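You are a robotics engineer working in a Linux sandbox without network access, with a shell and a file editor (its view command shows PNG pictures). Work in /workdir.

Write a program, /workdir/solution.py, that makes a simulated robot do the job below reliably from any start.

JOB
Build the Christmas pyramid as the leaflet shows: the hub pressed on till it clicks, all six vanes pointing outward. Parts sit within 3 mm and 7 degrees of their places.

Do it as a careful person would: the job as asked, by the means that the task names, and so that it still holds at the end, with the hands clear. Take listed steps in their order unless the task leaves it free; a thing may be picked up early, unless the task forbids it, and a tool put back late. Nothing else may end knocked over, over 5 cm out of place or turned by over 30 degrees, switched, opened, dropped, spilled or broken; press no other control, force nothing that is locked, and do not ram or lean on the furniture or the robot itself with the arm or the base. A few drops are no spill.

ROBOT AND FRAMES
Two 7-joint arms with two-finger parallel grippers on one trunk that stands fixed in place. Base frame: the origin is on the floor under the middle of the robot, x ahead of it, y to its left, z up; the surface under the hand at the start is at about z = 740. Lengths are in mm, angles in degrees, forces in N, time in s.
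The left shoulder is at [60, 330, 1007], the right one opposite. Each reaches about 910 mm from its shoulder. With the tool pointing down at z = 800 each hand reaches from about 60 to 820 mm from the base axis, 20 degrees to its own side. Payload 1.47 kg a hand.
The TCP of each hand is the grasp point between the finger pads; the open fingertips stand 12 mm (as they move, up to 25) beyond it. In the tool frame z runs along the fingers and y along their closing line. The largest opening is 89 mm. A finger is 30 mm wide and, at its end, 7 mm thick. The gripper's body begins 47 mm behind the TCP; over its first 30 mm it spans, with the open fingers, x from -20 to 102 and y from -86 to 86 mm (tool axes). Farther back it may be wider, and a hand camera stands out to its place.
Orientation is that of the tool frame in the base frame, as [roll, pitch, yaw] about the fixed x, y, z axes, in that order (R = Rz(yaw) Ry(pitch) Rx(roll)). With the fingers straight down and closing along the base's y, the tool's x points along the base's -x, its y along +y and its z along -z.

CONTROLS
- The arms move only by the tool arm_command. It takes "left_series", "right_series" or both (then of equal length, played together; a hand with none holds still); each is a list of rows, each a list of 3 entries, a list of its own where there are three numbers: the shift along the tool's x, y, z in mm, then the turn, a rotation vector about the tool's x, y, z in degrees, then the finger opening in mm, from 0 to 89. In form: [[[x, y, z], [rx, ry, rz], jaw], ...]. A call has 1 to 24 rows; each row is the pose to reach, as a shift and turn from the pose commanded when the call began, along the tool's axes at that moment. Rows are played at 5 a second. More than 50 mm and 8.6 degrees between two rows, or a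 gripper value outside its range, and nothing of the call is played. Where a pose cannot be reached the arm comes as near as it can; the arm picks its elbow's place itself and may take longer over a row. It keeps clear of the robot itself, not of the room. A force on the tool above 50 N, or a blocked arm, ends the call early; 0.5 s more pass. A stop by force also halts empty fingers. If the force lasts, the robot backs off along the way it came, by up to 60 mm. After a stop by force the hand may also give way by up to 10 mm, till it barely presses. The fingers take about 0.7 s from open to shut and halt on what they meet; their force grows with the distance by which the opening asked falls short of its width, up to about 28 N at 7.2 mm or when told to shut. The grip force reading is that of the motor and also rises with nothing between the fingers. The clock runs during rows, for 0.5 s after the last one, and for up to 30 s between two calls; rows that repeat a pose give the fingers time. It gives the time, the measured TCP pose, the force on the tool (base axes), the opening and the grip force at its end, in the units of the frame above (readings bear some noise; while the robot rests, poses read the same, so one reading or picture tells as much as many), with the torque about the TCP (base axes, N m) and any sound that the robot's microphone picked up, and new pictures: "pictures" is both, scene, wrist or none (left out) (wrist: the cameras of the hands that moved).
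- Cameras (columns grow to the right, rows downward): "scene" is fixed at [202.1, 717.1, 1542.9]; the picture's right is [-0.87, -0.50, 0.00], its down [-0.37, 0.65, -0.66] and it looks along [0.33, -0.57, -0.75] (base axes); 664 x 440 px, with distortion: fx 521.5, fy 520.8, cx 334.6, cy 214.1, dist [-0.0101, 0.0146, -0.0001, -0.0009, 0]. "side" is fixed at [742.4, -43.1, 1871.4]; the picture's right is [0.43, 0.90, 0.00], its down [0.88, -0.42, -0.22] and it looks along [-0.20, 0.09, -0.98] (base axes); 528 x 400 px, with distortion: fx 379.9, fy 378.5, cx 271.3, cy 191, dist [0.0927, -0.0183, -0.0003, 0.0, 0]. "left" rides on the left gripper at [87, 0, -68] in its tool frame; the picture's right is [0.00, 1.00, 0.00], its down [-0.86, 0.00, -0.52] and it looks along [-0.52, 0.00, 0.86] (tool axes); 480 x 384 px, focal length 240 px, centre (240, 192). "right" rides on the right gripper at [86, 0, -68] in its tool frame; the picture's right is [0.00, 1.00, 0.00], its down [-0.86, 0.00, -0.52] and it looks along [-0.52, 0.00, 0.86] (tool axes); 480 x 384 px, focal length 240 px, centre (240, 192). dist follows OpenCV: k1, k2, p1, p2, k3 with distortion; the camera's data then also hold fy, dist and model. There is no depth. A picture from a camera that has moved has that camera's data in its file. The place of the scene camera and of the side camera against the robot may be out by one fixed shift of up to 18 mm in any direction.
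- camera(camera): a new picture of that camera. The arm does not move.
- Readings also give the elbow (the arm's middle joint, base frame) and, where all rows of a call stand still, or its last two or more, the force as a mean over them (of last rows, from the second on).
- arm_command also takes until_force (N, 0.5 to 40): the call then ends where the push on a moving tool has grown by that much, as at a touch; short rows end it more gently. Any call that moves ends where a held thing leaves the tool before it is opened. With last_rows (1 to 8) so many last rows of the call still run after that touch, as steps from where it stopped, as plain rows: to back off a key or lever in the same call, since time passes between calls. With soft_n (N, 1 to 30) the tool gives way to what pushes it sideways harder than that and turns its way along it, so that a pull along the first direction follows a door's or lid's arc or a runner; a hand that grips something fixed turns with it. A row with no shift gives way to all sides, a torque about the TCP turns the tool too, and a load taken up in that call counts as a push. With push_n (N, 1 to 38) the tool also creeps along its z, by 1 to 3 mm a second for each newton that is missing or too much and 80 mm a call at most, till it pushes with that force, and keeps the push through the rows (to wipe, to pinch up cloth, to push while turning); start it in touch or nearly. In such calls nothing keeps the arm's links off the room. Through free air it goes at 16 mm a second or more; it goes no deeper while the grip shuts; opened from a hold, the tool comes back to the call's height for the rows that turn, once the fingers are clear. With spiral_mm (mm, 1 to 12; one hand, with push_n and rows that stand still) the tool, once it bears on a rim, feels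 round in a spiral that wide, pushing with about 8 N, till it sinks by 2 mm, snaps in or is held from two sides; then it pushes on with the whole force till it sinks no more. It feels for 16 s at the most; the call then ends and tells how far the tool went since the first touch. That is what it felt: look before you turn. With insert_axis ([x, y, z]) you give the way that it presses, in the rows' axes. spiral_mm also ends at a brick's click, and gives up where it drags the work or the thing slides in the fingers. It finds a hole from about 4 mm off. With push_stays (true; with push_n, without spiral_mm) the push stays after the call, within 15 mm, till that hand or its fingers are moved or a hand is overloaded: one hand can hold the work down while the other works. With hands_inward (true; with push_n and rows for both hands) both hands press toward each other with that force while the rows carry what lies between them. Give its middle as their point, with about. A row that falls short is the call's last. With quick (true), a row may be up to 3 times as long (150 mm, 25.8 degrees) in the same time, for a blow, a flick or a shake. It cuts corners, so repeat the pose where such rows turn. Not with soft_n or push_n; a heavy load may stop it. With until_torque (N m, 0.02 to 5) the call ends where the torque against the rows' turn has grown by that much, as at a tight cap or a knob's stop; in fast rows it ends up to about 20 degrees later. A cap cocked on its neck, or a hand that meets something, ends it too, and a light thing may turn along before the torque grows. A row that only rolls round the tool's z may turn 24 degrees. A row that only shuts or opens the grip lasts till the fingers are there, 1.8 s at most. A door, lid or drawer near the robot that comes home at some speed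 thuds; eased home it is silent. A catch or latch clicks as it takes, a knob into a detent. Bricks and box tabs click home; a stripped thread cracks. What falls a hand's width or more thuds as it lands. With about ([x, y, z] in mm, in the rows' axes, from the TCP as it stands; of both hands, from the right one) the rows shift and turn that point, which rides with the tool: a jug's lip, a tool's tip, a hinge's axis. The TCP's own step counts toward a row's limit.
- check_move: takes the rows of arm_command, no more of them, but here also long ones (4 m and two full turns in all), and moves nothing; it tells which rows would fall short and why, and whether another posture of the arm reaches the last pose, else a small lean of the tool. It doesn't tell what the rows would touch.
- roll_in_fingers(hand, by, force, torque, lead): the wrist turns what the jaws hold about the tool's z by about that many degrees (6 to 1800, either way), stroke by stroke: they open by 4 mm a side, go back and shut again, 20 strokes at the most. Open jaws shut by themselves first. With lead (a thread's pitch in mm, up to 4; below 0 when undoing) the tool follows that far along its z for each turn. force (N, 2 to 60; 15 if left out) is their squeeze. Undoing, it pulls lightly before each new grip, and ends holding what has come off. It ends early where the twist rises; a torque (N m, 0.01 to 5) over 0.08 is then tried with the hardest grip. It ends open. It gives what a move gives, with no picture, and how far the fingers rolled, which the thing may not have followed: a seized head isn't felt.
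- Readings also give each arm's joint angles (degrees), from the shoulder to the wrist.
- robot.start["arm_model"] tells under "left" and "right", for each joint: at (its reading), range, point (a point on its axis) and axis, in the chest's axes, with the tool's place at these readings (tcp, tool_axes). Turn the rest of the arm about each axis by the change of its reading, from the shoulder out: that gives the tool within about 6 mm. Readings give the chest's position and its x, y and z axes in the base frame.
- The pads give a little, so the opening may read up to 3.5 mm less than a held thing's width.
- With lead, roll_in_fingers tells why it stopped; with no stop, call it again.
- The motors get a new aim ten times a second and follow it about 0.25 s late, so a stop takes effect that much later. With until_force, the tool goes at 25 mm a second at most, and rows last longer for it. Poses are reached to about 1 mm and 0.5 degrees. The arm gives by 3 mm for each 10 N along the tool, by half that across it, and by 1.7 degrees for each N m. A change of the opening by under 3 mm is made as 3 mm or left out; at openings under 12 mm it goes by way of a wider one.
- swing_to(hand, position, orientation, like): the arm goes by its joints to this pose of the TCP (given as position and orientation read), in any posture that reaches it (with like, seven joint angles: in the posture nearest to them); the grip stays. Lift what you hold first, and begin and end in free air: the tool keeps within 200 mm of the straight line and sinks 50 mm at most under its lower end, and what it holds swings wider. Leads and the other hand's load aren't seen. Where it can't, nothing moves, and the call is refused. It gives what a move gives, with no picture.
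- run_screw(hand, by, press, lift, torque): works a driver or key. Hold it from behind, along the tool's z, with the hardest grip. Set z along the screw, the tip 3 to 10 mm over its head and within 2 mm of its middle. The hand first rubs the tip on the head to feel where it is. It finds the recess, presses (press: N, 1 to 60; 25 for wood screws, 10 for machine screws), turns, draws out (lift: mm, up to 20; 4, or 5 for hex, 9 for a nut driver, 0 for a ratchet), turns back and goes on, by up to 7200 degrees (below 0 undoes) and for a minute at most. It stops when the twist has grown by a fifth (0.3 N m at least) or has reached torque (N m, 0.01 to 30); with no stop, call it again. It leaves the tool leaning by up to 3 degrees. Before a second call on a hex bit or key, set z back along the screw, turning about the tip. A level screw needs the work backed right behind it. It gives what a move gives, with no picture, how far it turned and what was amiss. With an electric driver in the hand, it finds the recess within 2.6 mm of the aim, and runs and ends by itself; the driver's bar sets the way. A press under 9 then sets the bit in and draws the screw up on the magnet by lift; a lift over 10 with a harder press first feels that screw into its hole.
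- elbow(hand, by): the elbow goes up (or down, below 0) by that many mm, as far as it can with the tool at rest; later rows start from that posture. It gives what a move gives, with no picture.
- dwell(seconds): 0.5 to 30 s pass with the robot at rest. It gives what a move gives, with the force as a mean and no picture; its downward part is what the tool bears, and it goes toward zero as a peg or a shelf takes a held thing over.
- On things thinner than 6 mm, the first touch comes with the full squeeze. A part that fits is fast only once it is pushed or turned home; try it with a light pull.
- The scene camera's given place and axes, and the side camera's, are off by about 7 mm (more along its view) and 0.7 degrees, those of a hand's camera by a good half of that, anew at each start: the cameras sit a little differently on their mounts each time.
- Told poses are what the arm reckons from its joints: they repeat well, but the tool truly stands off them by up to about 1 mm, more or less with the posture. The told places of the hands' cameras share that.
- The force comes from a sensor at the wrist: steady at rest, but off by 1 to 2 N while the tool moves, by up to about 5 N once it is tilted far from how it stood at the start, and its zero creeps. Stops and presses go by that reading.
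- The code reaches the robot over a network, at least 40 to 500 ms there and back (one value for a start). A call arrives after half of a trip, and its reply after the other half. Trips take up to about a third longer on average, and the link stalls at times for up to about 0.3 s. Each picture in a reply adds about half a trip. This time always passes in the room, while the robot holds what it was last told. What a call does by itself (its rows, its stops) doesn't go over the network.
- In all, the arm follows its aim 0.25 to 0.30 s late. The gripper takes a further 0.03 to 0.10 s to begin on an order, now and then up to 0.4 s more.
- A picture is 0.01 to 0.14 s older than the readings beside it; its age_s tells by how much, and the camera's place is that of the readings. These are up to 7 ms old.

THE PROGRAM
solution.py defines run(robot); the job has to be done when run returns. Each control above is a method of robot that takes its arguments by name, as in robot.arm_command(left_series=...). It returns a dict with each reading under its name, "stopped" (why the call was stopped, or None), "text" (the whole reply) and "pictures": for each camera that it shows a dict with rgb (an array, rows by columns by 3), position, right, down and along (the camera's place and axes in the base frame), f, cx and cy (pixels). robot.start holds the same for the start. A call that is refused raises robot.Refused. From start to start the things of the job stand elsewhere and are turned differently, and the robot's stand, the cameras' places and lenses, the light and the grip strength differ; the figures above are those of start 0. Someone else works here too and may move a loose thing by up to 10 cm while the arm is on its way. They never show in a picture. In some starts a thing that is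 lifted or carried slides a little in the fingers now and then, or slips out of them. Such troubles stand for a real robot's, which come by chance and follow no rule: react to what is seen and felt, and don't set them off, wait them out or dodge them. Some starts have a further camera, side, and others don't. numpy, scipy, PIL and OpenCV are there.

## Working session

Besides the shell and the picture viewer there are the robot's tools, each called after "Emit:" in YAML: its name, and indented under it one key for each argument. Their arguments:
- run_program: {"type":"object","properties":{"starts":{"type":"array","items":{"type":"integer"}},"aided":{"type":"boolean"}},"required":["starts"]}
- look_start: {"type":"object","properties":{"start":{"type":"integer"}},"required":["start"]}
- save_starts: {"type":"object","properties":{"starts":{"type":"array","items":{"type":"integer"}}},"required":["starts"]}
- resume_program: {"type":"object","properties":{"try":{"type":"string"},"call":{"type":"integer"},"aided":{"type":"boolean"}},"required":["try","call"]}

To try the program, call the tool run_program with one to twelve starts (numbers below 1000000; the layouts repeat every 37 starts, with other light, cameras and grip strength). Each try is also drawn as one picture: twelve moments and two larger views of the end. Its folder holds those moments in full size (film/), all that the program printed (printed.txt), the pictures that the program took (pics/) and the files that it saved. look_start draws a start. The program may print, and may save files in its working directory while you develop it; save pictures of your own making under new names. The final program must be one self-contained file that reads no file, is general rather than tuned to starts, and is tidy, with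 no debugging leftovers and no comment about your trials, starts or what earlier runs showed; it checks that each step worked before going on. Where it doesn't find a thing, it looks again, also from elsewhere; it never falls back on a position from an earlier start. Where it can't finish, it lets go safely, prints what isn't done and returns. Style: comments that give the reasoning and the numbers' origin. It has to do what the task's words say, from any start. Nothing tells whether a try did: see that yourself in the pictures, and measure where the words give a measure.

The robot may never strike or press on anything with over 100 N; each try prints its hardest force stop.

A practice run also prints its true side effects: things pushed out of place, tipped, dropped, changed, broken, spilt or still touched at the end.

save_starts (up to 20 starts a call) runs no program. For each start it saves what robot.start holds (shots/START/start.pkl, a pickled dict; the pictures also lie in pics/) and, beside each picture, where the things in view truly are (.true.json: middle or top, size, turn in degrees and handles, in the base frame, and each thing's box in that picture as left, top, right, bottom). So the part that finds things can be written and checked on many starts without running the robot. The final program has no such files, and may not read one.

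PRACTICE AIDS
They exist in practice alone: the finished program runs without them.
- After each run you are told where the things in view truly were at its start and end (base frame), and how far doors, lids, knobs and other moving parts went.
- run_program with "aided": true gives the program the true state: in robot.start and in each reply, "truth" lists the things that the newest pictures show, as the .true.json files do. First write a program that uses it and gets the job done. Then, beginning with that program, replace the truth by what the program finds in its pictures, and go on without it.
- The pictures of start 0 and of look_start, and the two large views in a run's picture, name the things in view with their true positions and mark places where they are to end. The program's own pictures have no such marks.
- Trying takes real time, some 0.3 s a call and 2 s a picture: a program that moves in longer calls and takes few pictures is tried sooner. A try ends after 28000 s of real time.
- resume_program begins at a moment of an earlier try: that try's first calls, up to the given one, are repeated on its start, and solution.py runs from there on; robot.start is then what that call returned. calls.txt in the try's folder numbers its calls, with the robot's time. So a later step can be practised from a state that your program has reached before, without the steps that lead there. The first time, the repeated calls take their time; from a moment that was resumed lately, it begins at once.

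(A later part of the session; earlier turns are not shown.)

```bash
cd /workdir && wc -l src/*.py && cat src/p0_head.py src/p1_geometry.py src/p2_models.py
```

```text
    19 src/p0_head.py
   209 src/p1_geometry.py
   121 src/p2_models.py
   297 src/p3_vision.py
   258 src/p3b_search.py
   223 src/p4_arm.py
   290 src/p5_motion.py
   273 src/p6_stock.py
   455 src/p7_plan.py
   540 src/p8_skills.py
  2685 total
"""Builds the Christmas pyramid in the leaflet's order with two arms.

Every part has a small model of convex pieces. The same models serve to find the parts in the
hand cameras' pictures, to measure their poses by their edges, and to keep the arms clear of them.
A part is measured, gripped, measured again in the fingers together with the hole that it goes
into (the free hand looks from the side), lowered by feel, and then checked where it sits.

Lengths are in mm, angles in degrees, forces in N. A pose is a 4 x 4 matrix.
"""
import heapq
import itertools
from functools import cached_property, lru_cache

import cv2
import numpy as np
from scipy import ndimage
from scipy.spatial import ConvexHull, cKDTree
from scipy.spatial.transform import Rotation


# ---------------------------------------------------------------------------------------------
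# Poses
# ---------------------------------------------------------------------------------------------

X, Y, Z = np.eye(3)
TABLE = 740.0  # height of the table top, from the task


def unit(v):
    v = np.asarray(v, float)
    return v / np.maximum(np.linalg.norm(v, axis=-1, keepdims=True), 1e-12)


def norm(v):
    return np.linalg.norm(v, axis=-1)


def heading(degrees):
    return np.array([np.cos(np.radians(degrees)), np.sin(np.radians(degrees)), 0.0])


def azimuth(v):
    return np.degrees(np.arctan2(v[1], v[0]))


def pose(place=(0, 0, 0), axes=None):
    out = np.eye(4)
    out[:3, 3] = place
    if axes is not None:
        out[:3, :3] = axes
    return out


def turn(vector, about=(0, 0, 0)):
    """The pose that turns by a rotation vector (degrees) about a point."""
    axes = cv2.Rodrigues(np.radians(np.asarray(vector, float)))[0]
    return pose(about - axes @ about, axes)


def turn_onto(a, b, about=(0, 0, 0)):
    """The least turn that brings direction a onto direction b."""
    cross = np.cross(unit(a), unit(b))
    return turn(unit(cross) * np.degrees(np.arctan2(norm(cross), unit(a) @ unit(b))), about)


def frame(place, y, z):
    """The pose with the given z axis, and its y axis as near to the given one as can be."""
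    z = unit(z)
    x = unit(np.cross(y, z))
    return pose(place, np.c_[x, np.cross(z, x), z])


def squared(p):
    """The pose with its axes made square again, since rounding errors grow from product to product."""
    return frame(p[:3, 3], p[:3, 1], p[:3, 2])


def inv(p):
    return pose(-p[:3, :3].T @ p[:3, 3], p[:3, :3].T)


def apply(p, points):
    return np.asarray(points, float) @ p[:3, :3].T + p[:3, 3]


def rotvec(axes):
    return np.degrees(Rotation.from_matrix(axes[..., :3, :3]).as_rotvec())


def angle(a, b):
    return np.degrees(np.arccos(np.clip(unit(a) @ unit(b), -1, 1)))


def apart(a, b):
    """Distance and angle between two poses."""
    return norm(a[:3, 3] - b[:3, 3]), norm(rotvec(a[:3, :3].T @ b[:3, :3]))


def between(a, b, share):
    out = a @ turn(share * rotvec(a[:3, :3].T @ b[:3, :3]))
    out[:3, 3] = a[:3, 3] + share * (b[:3, 3] - a[:3, 3])
    return out


# ---------------------------------------------------------------------------------------------
# Shapes
# ---------------------------------------------------------------------------------------------

WOOD, BROWN, RED, GREEN, SHEEN, WHITE, BRASS, BLACK, STEEL, CLOTH, HOLE = range(11)


class Shape:
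    """Convex pieces, each given as (corners, colour), and the outlines of holes in flat faces."""

    def __init__(self, pieces, holes=()):
        self.corners = [np.asarray(corners, float) for corners, _ in pieces]
        self.colours = np.array([colour for _, colour in pieces])
        self.points = np.vstack(self.corners)
        self.bounds = np.array([self.points.min(0), self.points.max(0)])
        self.middle = self.bounds.mean(0)
        self.radius = norm(self.points - self.middle).max()
        self.hulls = [ConvexHull(corners) for corners in self.corners]
        planes, edges, self.first_plane = [], [], []
        for k, hull in enumerate(self.hulls):
            faces, face_of = np.unique(hull.equations.round(5), axis=0, return_inverse=True)
            first = sum(map(len, planes))
            self.first_plane.append(first)
            planes.append(faces)
            face_of = face_of.ravel()
            one, corner = np.nonzero(face_of[:, None] < face_of[hull.neighbors])
            ends = [hull.points[hull.simplices[one, (corner + i) % 3]] for i in (1, 2)]
            edges.append((*ends, first + face_of[one], first + face_of[hull.neighbors[one, corner]],
                          np.full(len(one), k)))
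        self.planes = np.vstack(planes)
        self.edge_a, self.edge_b, self.face_a, self.face_b, self.piece = map(np.concatenate, zip(*edges))
        self.centres = np.array([corners.mean(0) for corners in self.corners])
        self.holes = list(holes)

    @cached_property
    def skin(self):
        """Points on the surface, close enough that no finger fits between them."""
        spacing = 6.0 if self.radius > 120 else 2.5
        found = [self.points]
        for hull in self.hulls:
            for a, b, c in hull.points[hull.simplices]:
                n = int(max(norm(b - a), norm(c - a), norm(c - b)) / spacing * 1.5) + 1
                u, v = np.nonzero(np.tri(n + 1, dtype=bool)[::-1])
                found.append(a + np.outer(u / n, b - a) + np.outer(v / n, c - a))
        found = np.vstack(found)
        return found[np.unique(np.round(found / spacing), axis=0, return_index=True)[1]]

    def gaps(self, points):
        """Distance of each point from each piece: below 0 inside, never too large outside."""
        heights = self.planes[:, :3] @ points.T + self.planes[:, 3:]
        return np.transpose([piece.max(0) for piece in np.split(heights, self.first_plane[1:])])

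    def near(self, at, columns, reach, mirrored=False):
        """Those of the points (given as columns) within reach of the shape's box at a pose, in its frame."""
        local = at[:3, :3].T @ columns - (at[:3, 3] @ at[:3, :3])[:, None]
        if mirrored:
            local[1] = np.abs(local[1])
        keep = True
        for row, low, high in zip(local, *self.bounds):
            keep = keep & (row > low - reach) & (row < high + reach)
        return local[:, keep].T, keep

    def entries(self, eye, points):
        """Where each ray enters each piece (0 at the eye, 1 at its point); infinite if it misses."""
        rate = (points - eye) @ self.planes[:, :3].T
        rate[np.abs(rate) < 1e-9] = 1e-9
        at = -(self.planes[:, :3] @ eye + self.planes[:, 3]) / rate
        enter = np.maximum.reduceat(np.where(rate < 0, at, -np.inf), self.first_plane, 1)
        leave = np.minimum.reduceat(np.where(rate > 0, at, np.inf), self.first_plane, 1)
        return np.where((enter < leave) & (leave > 0), enter, np.inf)


def ring(radius, z, centre=(0, 0), sides=16):
    turns = np.linspace(0, 2 * np.pi, sides, endpoint=False)
    return np.c_[centre[0] + radius * np.cos(turns), centre[1] + radius * np.sin(turns), np.full(sides, z)]


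def lathe(*profile, centre=(0, 0)):
    """Corners of a turned piece from its (radius, height) profile."""
    sides = 40 if max(r for r, _ in profile) > 15 else 20
    return np.vstack([ring(r, z, centre, sides) for r, z in profile])


def box(xs, ys, zs):
    return np.array(list(itertools.product(xs, ys, zs)), float)


def slab(half_x, half_y, rounding, zs):
    """Corners of a plate with rounded corners."""
    arc = ring(rounding, 0, sides=20)
    arc = turn(9 * Z)[:3, :3].dot(arc.T).T / np.cos(np.radians(9))
    outline = arc + np.sign(arc) * [half_x - rounding, half_y - rounding, 0]
    return np.vstack([outline + z * Z for z in zs])


def slot(place, yaw, half_x, half_y):
    corners = np.array([[1, 1, 0], [-1, 1, 0], [-1, -1, 0], [1, -1, 0]]) * [half_x, half_y, 0]
    return apply(pose(place) @ turn(yaw * Z), corners)



class Thing:
    """A thing on the table, where it is believed to be, and the views that showed it there."""

    def __init__(self, kind, at, views=()):
        self.kind, self.shape, self.at = kind, SHAPES[kind], at
        self.views = list(views)
        self.seat = None  # set once it is built in
        self.square = False  # whether it is known to stand flat on its shoulder in that seat
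        self.clicked = False  # whether it was heard to click home
        self.close = False  # whether it has been measured from close by
        self.stays_free = False  # whether it is known that the growing pyramid will not shut it in

    @property
    def middle(self):
        return apply(self.at, self.shape.middle)

    @property
    def tilt(self):
        return angle(self.at[:3, 2], Z)

    def pieces(self):
        return [apply(self.at, corners) for corners in self.shape.corners]

# The kit, as measured in close-ups of the hand cameras. Each part's origin is the middle of its
# lowest face, and its z points up as it sits in the finished pyramid.
BASE_TOP, POST_X = 24.0, 74.0
CUPS = [(x * 64.2, y * 64.2) for x in (1, -1) for y in (1, -1)]
PLATTER_TOP, FIR_CIRCLE = 35.0, 33.0
HUB_TOP, SLOT_CIRCLE = 23.8, 23.6
BOARD_TOP, PEG_HEIGHT = 20.0, 16.6
BLADE = pose((0, 0, 28.0)) @ turn(35 * X)  # the blade's plane, in the vane


def blade_corners():
    edge = [(4.0, 6.0)] + [(70 + 8 * np.sin(a), 8.9 + 8 * np.cos(a)) for a in np.radians([-9, 15, 40, 65, 90])]
    return apply(BLADE, [(x, side * y, z) for x, y in edge for side in (1, -1) for z in (1.2, -1.2)])


SHAPES = {
    'base': Shape([(slab(95, 90, 12, (1.8, BASE_TOP)), BROWN)]
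                  + [(lathe((16.8, BASE_TOP), (16.8, BASE_TOP + 2.8), centre=c), BRASS) for c in CUPS]
                  + [(lathe((9.8, BASE_TOP), (9.8, 40), centre=c), BRASS) for c in CUPS],
                  [ring(r, BASE_TOP, (x, 0)) for x, r in ((0, 3.2), (POST_X, 6.3), (-POST_X, 6.3))]),
    'cup': Shape([(lathe((9.8, BASE_TOP + 2.8), (9.8, 40)), BRASS)]),  # one of the base's, as a handle
    'spindle': Shape([(lathe((2, 0), (3, 1), (3, 22)), STEEL),
                      (lathe((49, 22), (49, PLATTER_TOP)), WHITE),
                      (lathe((6.5, PLATTER_TOP), (5, 45)), WOOD),
                      (lathe((5, 45), (5, 82)), WOOD),
                      (lathe((5, 82), (7.9, 90), (7.9, 117), (4.2, 123)), WOOD),
                      (lathe((3, 123), (3, 185), (2, 186)), STEEL)],
                     [ring(4.3, PLATTER_TOP, FIR_CIRCLE * heading(a)) for a in (0, 120, 240)]),
    'fir': Shape([(lathe((2.8, 0.2), (3.9, 1.5), (3.9, 9.8)), WOOD),
                  (lathe((11.3, 9.8), (11.4, 17.8), (8.4, 25.3)), GREEN),
                  (lathe((10.3, 25.3), (10.3, 33.3), (5.8, 41.8)), GREEN),
                  (lathe((7.8, 41.8), (0.8, 60)), GREEN)]),
    'post': Shape([(lathe((4.8, 0), (6, 1.5), (6, 17.1)), WOOD),
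                   (lathe((10.6, 17.1), (10.6, 31), (7, 38)), WOOD),
                   (lathe((7, 38), (8.9, 45), (8.9, 110.6), (7, 117.6)), WOOD),
                   (lathe((7, 117.6), (10.6, 124.5), (10.6, 137.8)), WOOD),
                   (lathe((4, 137.8), (4, 153), (2.8, 154.4)), WOOD)]),
    'bar': Shape([(slab(90, 14, 7.8, (0, 16)), RED)],
                 [ring(r, z, (x, 0))[::way] for x, r in ((0, 3.7), (POST_X, 4.7), (-POST_X, 4.7))
                  for z, way in ((16, 1), (0, -1))]),
    'candle': Shape([(lathe((5.7, 0.3), (6.8, 1.5), (6.8, 63.2), (1.6, 72)), RED)]),
    'hub': Shape([(lathe((31.9, 0), (31.9, HUB_TOP)), WOOD),
                  (lathe((7.3, HUB_TOP), (7.3, 39.7), (2.3, 45.5)), RED)],
                 [slot(SLOT_CIRCLE * heading(a) + HUB_TOP * Z, a, 4.6, 3.1) for a in range(0, 360, 60)]),
    'vane': Shape([(np.vstack([box((-4.4, 4.4), (-2.9, 2.9), (1.5, 48)), box((-3.6, 3.6), (-2.1, 2.1), (0,))]), WOOD),
                   (blade_corners(), WOOD)]),
    'light board': Shape([(box((-140, 140), (-90, 90), (0, BOARD_TOP)), WOOD)]),
    'dark board': Shape([(box((-135, 135), (-100, 100), (0, BOARD_TOP)), BROWN)]),
    # An A3 sheet that leans back by 30 degrees, and the foot behind it.
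    'leaflet': Shape([(np.vstack([box((0, 5), (-210, 210), (0, 7)), box((148, 153), (-210, 210), (265,))]), WHITE),
                      (box((0, 190), (-210, 210), (0, 3)), WHITE)]),
}
# Where the light board holds the posts, and the dark board the vanes, with the depths of those holes.
POST_HOLES, POST_HOLE_DEPTH = [(5, 0), (5, -60)], 15.0
SLABS = ('base', 'light board', 'dark board', 'leaflet')


# The gripper, from the task's figures and from pictures that the hands took of their fingers.
def fingertip(opening):
    """How far the fingertips stand beyond the TCP: each finger swings on links 54 mm long."""
    return -29.3 + np.sqrt(54.4 ** 2 - (opening / 2 - 9.1) ** 2)


def finger_pieces(opening):
    """One finger's rubber pad, the plate under the pad, and the bracket behind that."""
    tip, y = fingertip(opening), opening * 0.5014 + 0.05
    return [apply(pose((0, y, tip - short - half_z)) @ turn(-90 * X), slab(half_x, half_z, rounding, ys))
            for half_x, half_z, rounding, short, ys in ((14.6, 18.5, 2.4, 1.4, (0, 2)),
                                                        (16.2, 19.0, 4.5, 0.0, (2, 6.85)),
                                                        (8.1, 16.0, 4.0, 9.5, (6, 13.8)))]


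def both_sides(pieces):
    return [corners * [1, side, 1] for side in (1, -1) for corners in pieces]


@lru_cache(maxsize=None)
def pads(opening):
    return Shape([(corners, BLACK) for corners in both_sides(finger_pieces(opening))])


def link_pieces(opening):
    """One finger's knuckle with its inner link, and the two legs of its outer link."""
    tip, y = fingertip(opening), opening / 2
    knuckle = box((-14.5, 14.5), (y + 2, y + 19), (tip - 53, tip - 38))
    elbow = box((-7.5, 7.5), (y + 28, min(y + 53, 62 + 0.55 * y)), (tip - 80, tip - 63))
    return [np.vstack([knuckle, box((-14.5, 14.5), (13, 27), (-75,))]),
            np.vstack([knuckle * [0.52, 1, 1], elbow]),
            np.vstack([elbow, box((-7.5, 7.5), (35,), (-100, -80))])]


@lru_cache(maxsize=None)
def links(opening):
    return Shape([(corners, BLACK) for corners in both_sides(link_pieces(opening))])


# The gripper's housing and flange, the box on its back, the camera's strut, and the camera.
HOUSING = Shape([(np.vstack([box((-20, 20), (-46, 46), (-45,)), box((-28, 28), (-51, 51), (-90,)),
                             box((-38, 38), (-42, 42), (-150, -190))]), WHITE),
                 (box((-58, -25), (-15, 15), (-121, -80)), BLACK),
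                 (np.vstack([box((35,), (-6, 6), (-127, -113)), box((86,), (-6, 6), (-95, -82))]), BLACK),
                 (apply(pose((93, 0, -81)) @ turn(-31 * Y), box((-15, 15), (-15, 15), (-15, 15))), BLACK)])


@lru_cache(maxsize=None)
def half_hand(opening):
    """The housing and one finger: the gripper is alike on both sides of its middle plane."""
    return Shape([(corners, BLACK) for corners in (*finger_pieces(opening), *link_pieces(opening), *HOUSING.corners)])


@lru_cache(maxsize=None)
def hand_corners(opening):
    """The gripper's corners, and how much farther than the fingertips each is to keep off."""
    corners = np.unique(np.vstack(both_sides([half_hand(opening).points])), axis=0)
    return corners, 4 * ramp(fingertip(opening) - corners[:, 2], 25, 60)


@lru_cache(maxsize=None)
def ball(radius):
    return Shape([(np.vstack([ring(radius * np.cos(a), radius * np.sin(a), sides=8) for a in (-1.2, -0.4, 0.4, 1.2)]), WHITE)])
```

```bash
cd /workdir && cat src/p6_stock.py
```

```text
# ---------------------------------------------------------------------------------------------
# Knowing where everything is
# ---------------------------------------------------------------------------------------------

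ORDER = ('spindle', 'fir', 'post', 'bar', 'candle', 'hub', 'vane')  # the leaflet's steps 2 to 8
TABLE_DEPTH = 690.0  # from the wall to the near edge, as measured; only used to aim the cameras


class Seat:
    """A place for a part on its host, and how far the part sinks into it (`depth`)."""

    def __init__(self, kind, host, place, depth, yaw=0.0):
        self.kind, self.host, self.depth = kind, host, depth
        self.on_host = pose(place) @ turn(yaw * Z)


# The yaws are those of the leaflet's view from above.
SEATS = [Seat('spindle', 'base', (0, 0, BASE_TOP - 18), 18, yaw=30),
         *(Seat('fir', 'spindle', FIR_CIRCLE * heading(a) + (PLATTER_TOP - 10) * Z, 10) for a in (0, 120, 240)),
         *(Seat('post', 'base', (x, 0, BASE_TOP - 17), 17) for x in (POST_X, -POST_X)),
         Seat('bar', 'base', (0, 0, BASE_TOP + 120.5), 47.5),
         *(Seat('candle', 'base', (*cup, 26), 14) for cup in CUPS),
         Seat('hub', 'spindle', (0, 0, 176.3), 9.7, yaw=30),
         *(Seat('vane', 'hub', SLOT_CIRCLE * heading(a) + (HUB_TOP - 12) * Z, 12, yaw=a) for a in range(0, 360, 60))]


def off_seat(kind, at, seat):
    """How far a part is from a seat's pose, in mm and degrees; it may be turned as its likeness allows."""
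    local = inv(seat) @ at
    period = PERIOD[kind] if kind in ('bar', 'vane') else 0
    yaw = abs((azimuth(local[:3, 0]) + period / 2) % period - period / 2) if period else 0
    return norm(apply(local, SHAPES[kind].middle) - SHAPES[kind].middle), np.hypot(angle(local[:3, 2], Z), yaw)


def coloured(kind, at, views, things=()):
    return cover(kind, at[None, :3, :3], at[None, :3, 3], views, [evidence(view, MAIN_COLOUR[kind], things) for view in views])[0]


def square_round(point, half):
    return point[:2] + [[-half], [half]]


def within(point, bounds):
    return ((point[:2] > bounds[0]) & (point[:2] < bounds[1])).all()


def eyes_round(target, distances, elevations, step=20):
    return np.array([target + distance * (np.cos(up) * heading(a) + np.sin(up) * Z)
                     for distance in distances for up in np.radians(elevations) for a in range(0, 360, step)])


class Watcher(Mover):
    """Keeps the list of things true to what the cameras show."""

    def __init__(self, robot):
        super().__init__(robot)
        self.table, self.finger_views = None, {}
        self.last_seen = None  # where a thing was that has gone

    def all_of(self, kind):
        return [thing for thing in self.things if thing.kind == kind]

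    def built(self, kind):
        return [thing for thing in self.all_of(kind) if thing.seat or kind in SLABS]

    def missing(self, kind):
        return (1 if kind in SLABS else sum(seat.kind == kind for seat in SEATS)) - len(self.all_of(kind))

    def host(self, seat):
        return next(iter(self.built(seat.host)), None)

    def seat_pose(self, seat):
        return self.host(seat).at @ seat.on_host

    def free_seats(self, kind):
        return [seat for seat in SEATS if seat.kind == kind and self.host(seat)
                and not any(thing.seat is seat for thing in self.things)]

    def riders(self, host):
        return [thing for thing in self.things if thing.seat and self.host(thing.seat) is host]

    def update(self, thing, at):
        """Takes a new pose for a thing; what is built onto it goes along."""
        at = flat_on_table(at) if thing.kind in SLABS else squared(at)
        if thing.square:
            at = turn_onto(at[:3, 2], Z, apply(at, thing.shape.middle)) @ at
        for rider in self.riders(thing):
            self.update(rider, at @ inv(thing.at) @ rider.at)
        thing.at = at

    def forget(self, thing):
        for rider in self.riders(thing):
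            self.forget(rider)
        if thing in self.things:
            self.things.remove(thing)
            self.last_seen = thing.middle

    @staticmethod
    def body_of(thing, doubt=1.0):
        """The thing as a body to measure, as free to move as its place lets it be."""
        yaw = 8 if PERIOD.get(thing.kind) else 0.1
        if thing.kind in SLABS:
            return Body(thing.shape, thing.at, doubt * np.array((4, 4, 1.5, 0.15, 0.15, 3)))
        if thing.seat:
            tilt = 0.25 if thing.square else 2
            return Body(thing.shape, thing.at, doubt * np.array((2.5, 2.5, 2, tilt, tilt, yaw)), pose(5 * Z))
        tilt = 1 if thing.tilt < 3 else 4
        return Body(thing.shape, thing.at, (3, 3, 3, tilt, tilt, yaw))

    def calibrate(self):
        """Finds each hand camera's true place from the outlines of its own fingers at three openings."""
        views = []
        for opening in (25, 55, OPEN):
            rows = [[[0, 0, 0], [0, 0, 0], opening]] * 2
            reply = self.robot.arm_command(left_series=rows, right_series=rows, pictures='none')
            for arm in self.arms:
                arm.read(reply)
            for arm in self.arms:
                picture, width = self.robot.camera(camera=arm.side)['pictures'][arm.side], round(arm.width, 1)
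                views.append(self.view_of(arm, picture))
                self.finger_views[View(picture, np.eye(4), arm.mount, [(links(width), np.eye(4))], arm.cloth)] = pads(width)
        self.fit_mounts([], [], (24, 16, 10, 6, 3, 2))
        return views[-2:]

    def fit_mounts(self, views, things, reaches):
        """The fingers fix a camera's place well but its aim less so; large things seen from all round fix that."""
        fingers = Body(pads(OPEN), np.eye(4), np.full(6, 0.001))
        fingers.shape_in = self.finger_views.get
        bodies = [Body(thing.shape, thing.at, (5, 5, 0.5, 0.1, 0.1, 2)) for thing in things]
        for body in bodies:
            body.shape_in = dict.fromkeys(views, body.shape).get
        fit([*self.finger_views, *views], [fingers, *bodies], reaches=reaches,
            slack=[0.001] * len(self.finger_views) + [0.3] * len(views), mounts=[arm.mount for arm in self.arms])
        for thing, body in zip(things, bodies):
            self.update(thing, body.at)

    def look_or_clear(self, arm, *where, **wishes):
        """As look_from; if the other arm is in the way, it goes home first."""
        view = self.look_from(arm, *where, **wishes)
        if view is None and self.park(self.other(arm)):
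            view = self.look_from(arm, *where, **wishes)
        return view

    def survey(self, shift=0.0):
        """Pictures of the whole table from 380 mm over it, each arm taking its own side.

        The gripper is held on a different side for each, which shows up errors in the camera's aim.
        """
        views, wall, middle = [], self.table[1, 0], self.table[:, 1].mean()
        for arm in self.arms:
            out = np.sign(arm.chain.shoulder[1]) * Y
            if arm.jaw != OPEN and not arm.held:
                arm.set_jaw(OPEN)
            for before, aside, hand_side in ((420, 110, -out), (610, 120, -X), (610, 370, -X), (400, 380, out)):
                target = np.array([wall - before + 40 + shift, middle, TABLE]) + (aside + shift) * out
                eyes = [target + (-back, 0, 380) for back in (40, 120, 200)]
                views.append(self.look_or_clear(arm, eyes, target, (0, 1, 2), hand_side=1.5 * hand_side))
        return [view for view in views if view]

    def look_round(self, target, count, distances, elevations, sights=None):
        """Pictures of a place from sides that differ, each by whichever free hand has the better view."""
        views, eyes = [], eyes_round(target, distances, elevations, 30)
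        free = [arm for arm in self.arms if not arm.held]
        for _ in range(count):
            costs = norm(eyes - target) / 150
            for view in views:
                costs = costs + 4 * ramp(unit(eyes - target) @ unit(view.eye - target), 0.3, 1)
            arm = min(free, key=lambda arm: next(self.viewpoints(arm, eyes, target, costs, sights), (np.inf,))[0])
            if arm.jaw != OPEN:
                arm.set_jaw(OPEN)
            views += filter(None, [self.look_or_clear(arm, eyes, target, costs, sights=sights)])
        return views

    def search(self, turn_):
        """Looks for what is missing: round where it was last seen, and then over the whole table."""
        def sought():
            return any(self.missing(kind) for kind in (*ORDER, 'base'))

        if self.last_seen is not None:
            spot, self.last_seen = np.r_[self.last_seen[:2], TABLE + 30], None
            views = self.look_round(spot, 4, (330, 400), (50, 65, 80))
            bounds = np.clip(square_round(spot, 200), *self.table)
            self.review(views, bounds)
            self.find_missing(views, bounds)
            if sought():
                self.find_missing(views, bounds, top=TABLE + 230)
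        if sought():
            views = self.survey(shift=(40, -40, 80, -80)[turn_ % 4])
            self.review(views, self.table)
            self.find_missing(views, self.table)
        self.last_seen = None

    def first_look(self):
        views = self.calibrate()
        self.table = find_table(views)
        if self.table is None:
            raise Mishap('the table is not to be seen')
        self.wall = self.table[1, 0] - 150  # the leaflet's upper edge is some 100 mm from the wall
        views += self.survey()
        self.table = find_table(views)
        self.find_slabs(views)
        self.fit_mounts(views, [thing for thing in self.things if thing.kind != 'leaflet'], (6, 4, 3, 2, 2))
        self.find_missing(views, self.table)
        self.lowest = TABLE
        if not self.missing('leaflet'):
            self.wall = self.table[1, 0] - 10

    def find_slabs(self, views):
        for kind in ('leaflet', 'base', 'dark board', 'light board'):
            found = self.missing(kind) and find_slab(kind, views, self.things, self.table)
            if found:
                self.things.append(found)

    def find_seated(self, views):
        """Finds parts that are in their seats already."""
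        for kind in ORDER:
            for seat in self.free_seats(kind):
                at = self.seat_pose(seat)
                near = best_views(views, apply(at, SHAPES[kind].middle), 4)
                if near and self.missing(kind):
                    body = best_fit(kind, [at], near, screens_of(self.things))
                    if self.shows(kind, body, near, self.things) and self.sits(kind, body.at, seat):
                        self.things.append(Thing(kind, body.at, near))
                        self.things[-1].seat = seat

    def sits(self, kind, at, seat):
        distance, degrees = off_seat(kind, at, self.seat_pose(seat))
        return distance < 4 and degrees < 7

    @staticmethod
    def shows(kind, body, views, others, least=0.5):
        """Whether the body's outline lies on edges, and its colour within them where no other thing is."""
        return merit(body) > least and coloured(kind, body.at, views, others) > -0.1

    def review(self, views, bounds):
        """Forgets the things within bounds that the views show to be gone. Tells whether there were any."""
        count = len(self.things)
        for thing in [thing for thing in self.things if thing.kind != 'leaflet' and within(thing.middle, bounds)]:
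            near = best_views(views, thing.middle, 3)
            others = [other for other in self.things if other is not thing]
            if not near or thing not in self.things or any(thing is arm.held for arm in self.arms):
                continue
            if thing.kind in SLABS or coloured(thing.kind, thing.at, near, others) < -0.3:
                body = fit(near, [self.body_of(thing)], screens_of(others), (6, 4, 2), slack=0.5, spacing=6)[0]
                log('  review', thing.kind, 'support %.2f length %.0f' % (body.support, body.length))
                if body.support < 0.35 and body.length > (400 if thing.kind in SLABS else 40):
                    self.forget(thing)
        return len(self.things) < count

    def find_missing(self, views, bounds, top=TABLE + 60):
        self.find_slabs(views)
        self.find_seated(views)
        for kind in MAIN_COLOUR:
            if kind == 'post':
                self.find_posts_on_board(views)
            if self.missing(kind):
                self.things += find_parts(kind, self.missing(kind), views, self.things, bounds, top)

    def find_posts_on_board(self, views):
        """Posts have the light board's colour, so they are sought by their edges at its holes."""
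        found = []
        for board, way, hole in itertools.product(self.all_of('light board') * bool(self.missing('post')), (1, -1), POST_HOLES):
            at = board.at @ pose((*np.multiply(way, hole), BOARD_TOP - POST_HOLE_DEPTH))
            near = best_views(views, apply(at, SHAPES['post'].middle), 5)
            if near:
                body = fit(near, [Body(SHAPES['post'], at, (1.5, 1.5, 1, 0.7, 0.7, 0.1))], screens_of(self.things), (4, 3, 2), 0.4, 3)[0]
                found.append((merit(body), Thing('post', body.at, near)))
        for worth, post in sorted(found, key=lambda pair: -pair[0]):
            TRACE.append(('post', worth))
            if worth > 0.5 and self.missing('post') and all(norm(post.middle - other.middle) > 20 for other in self.all_of('post')):
                self.things.append(post)
```

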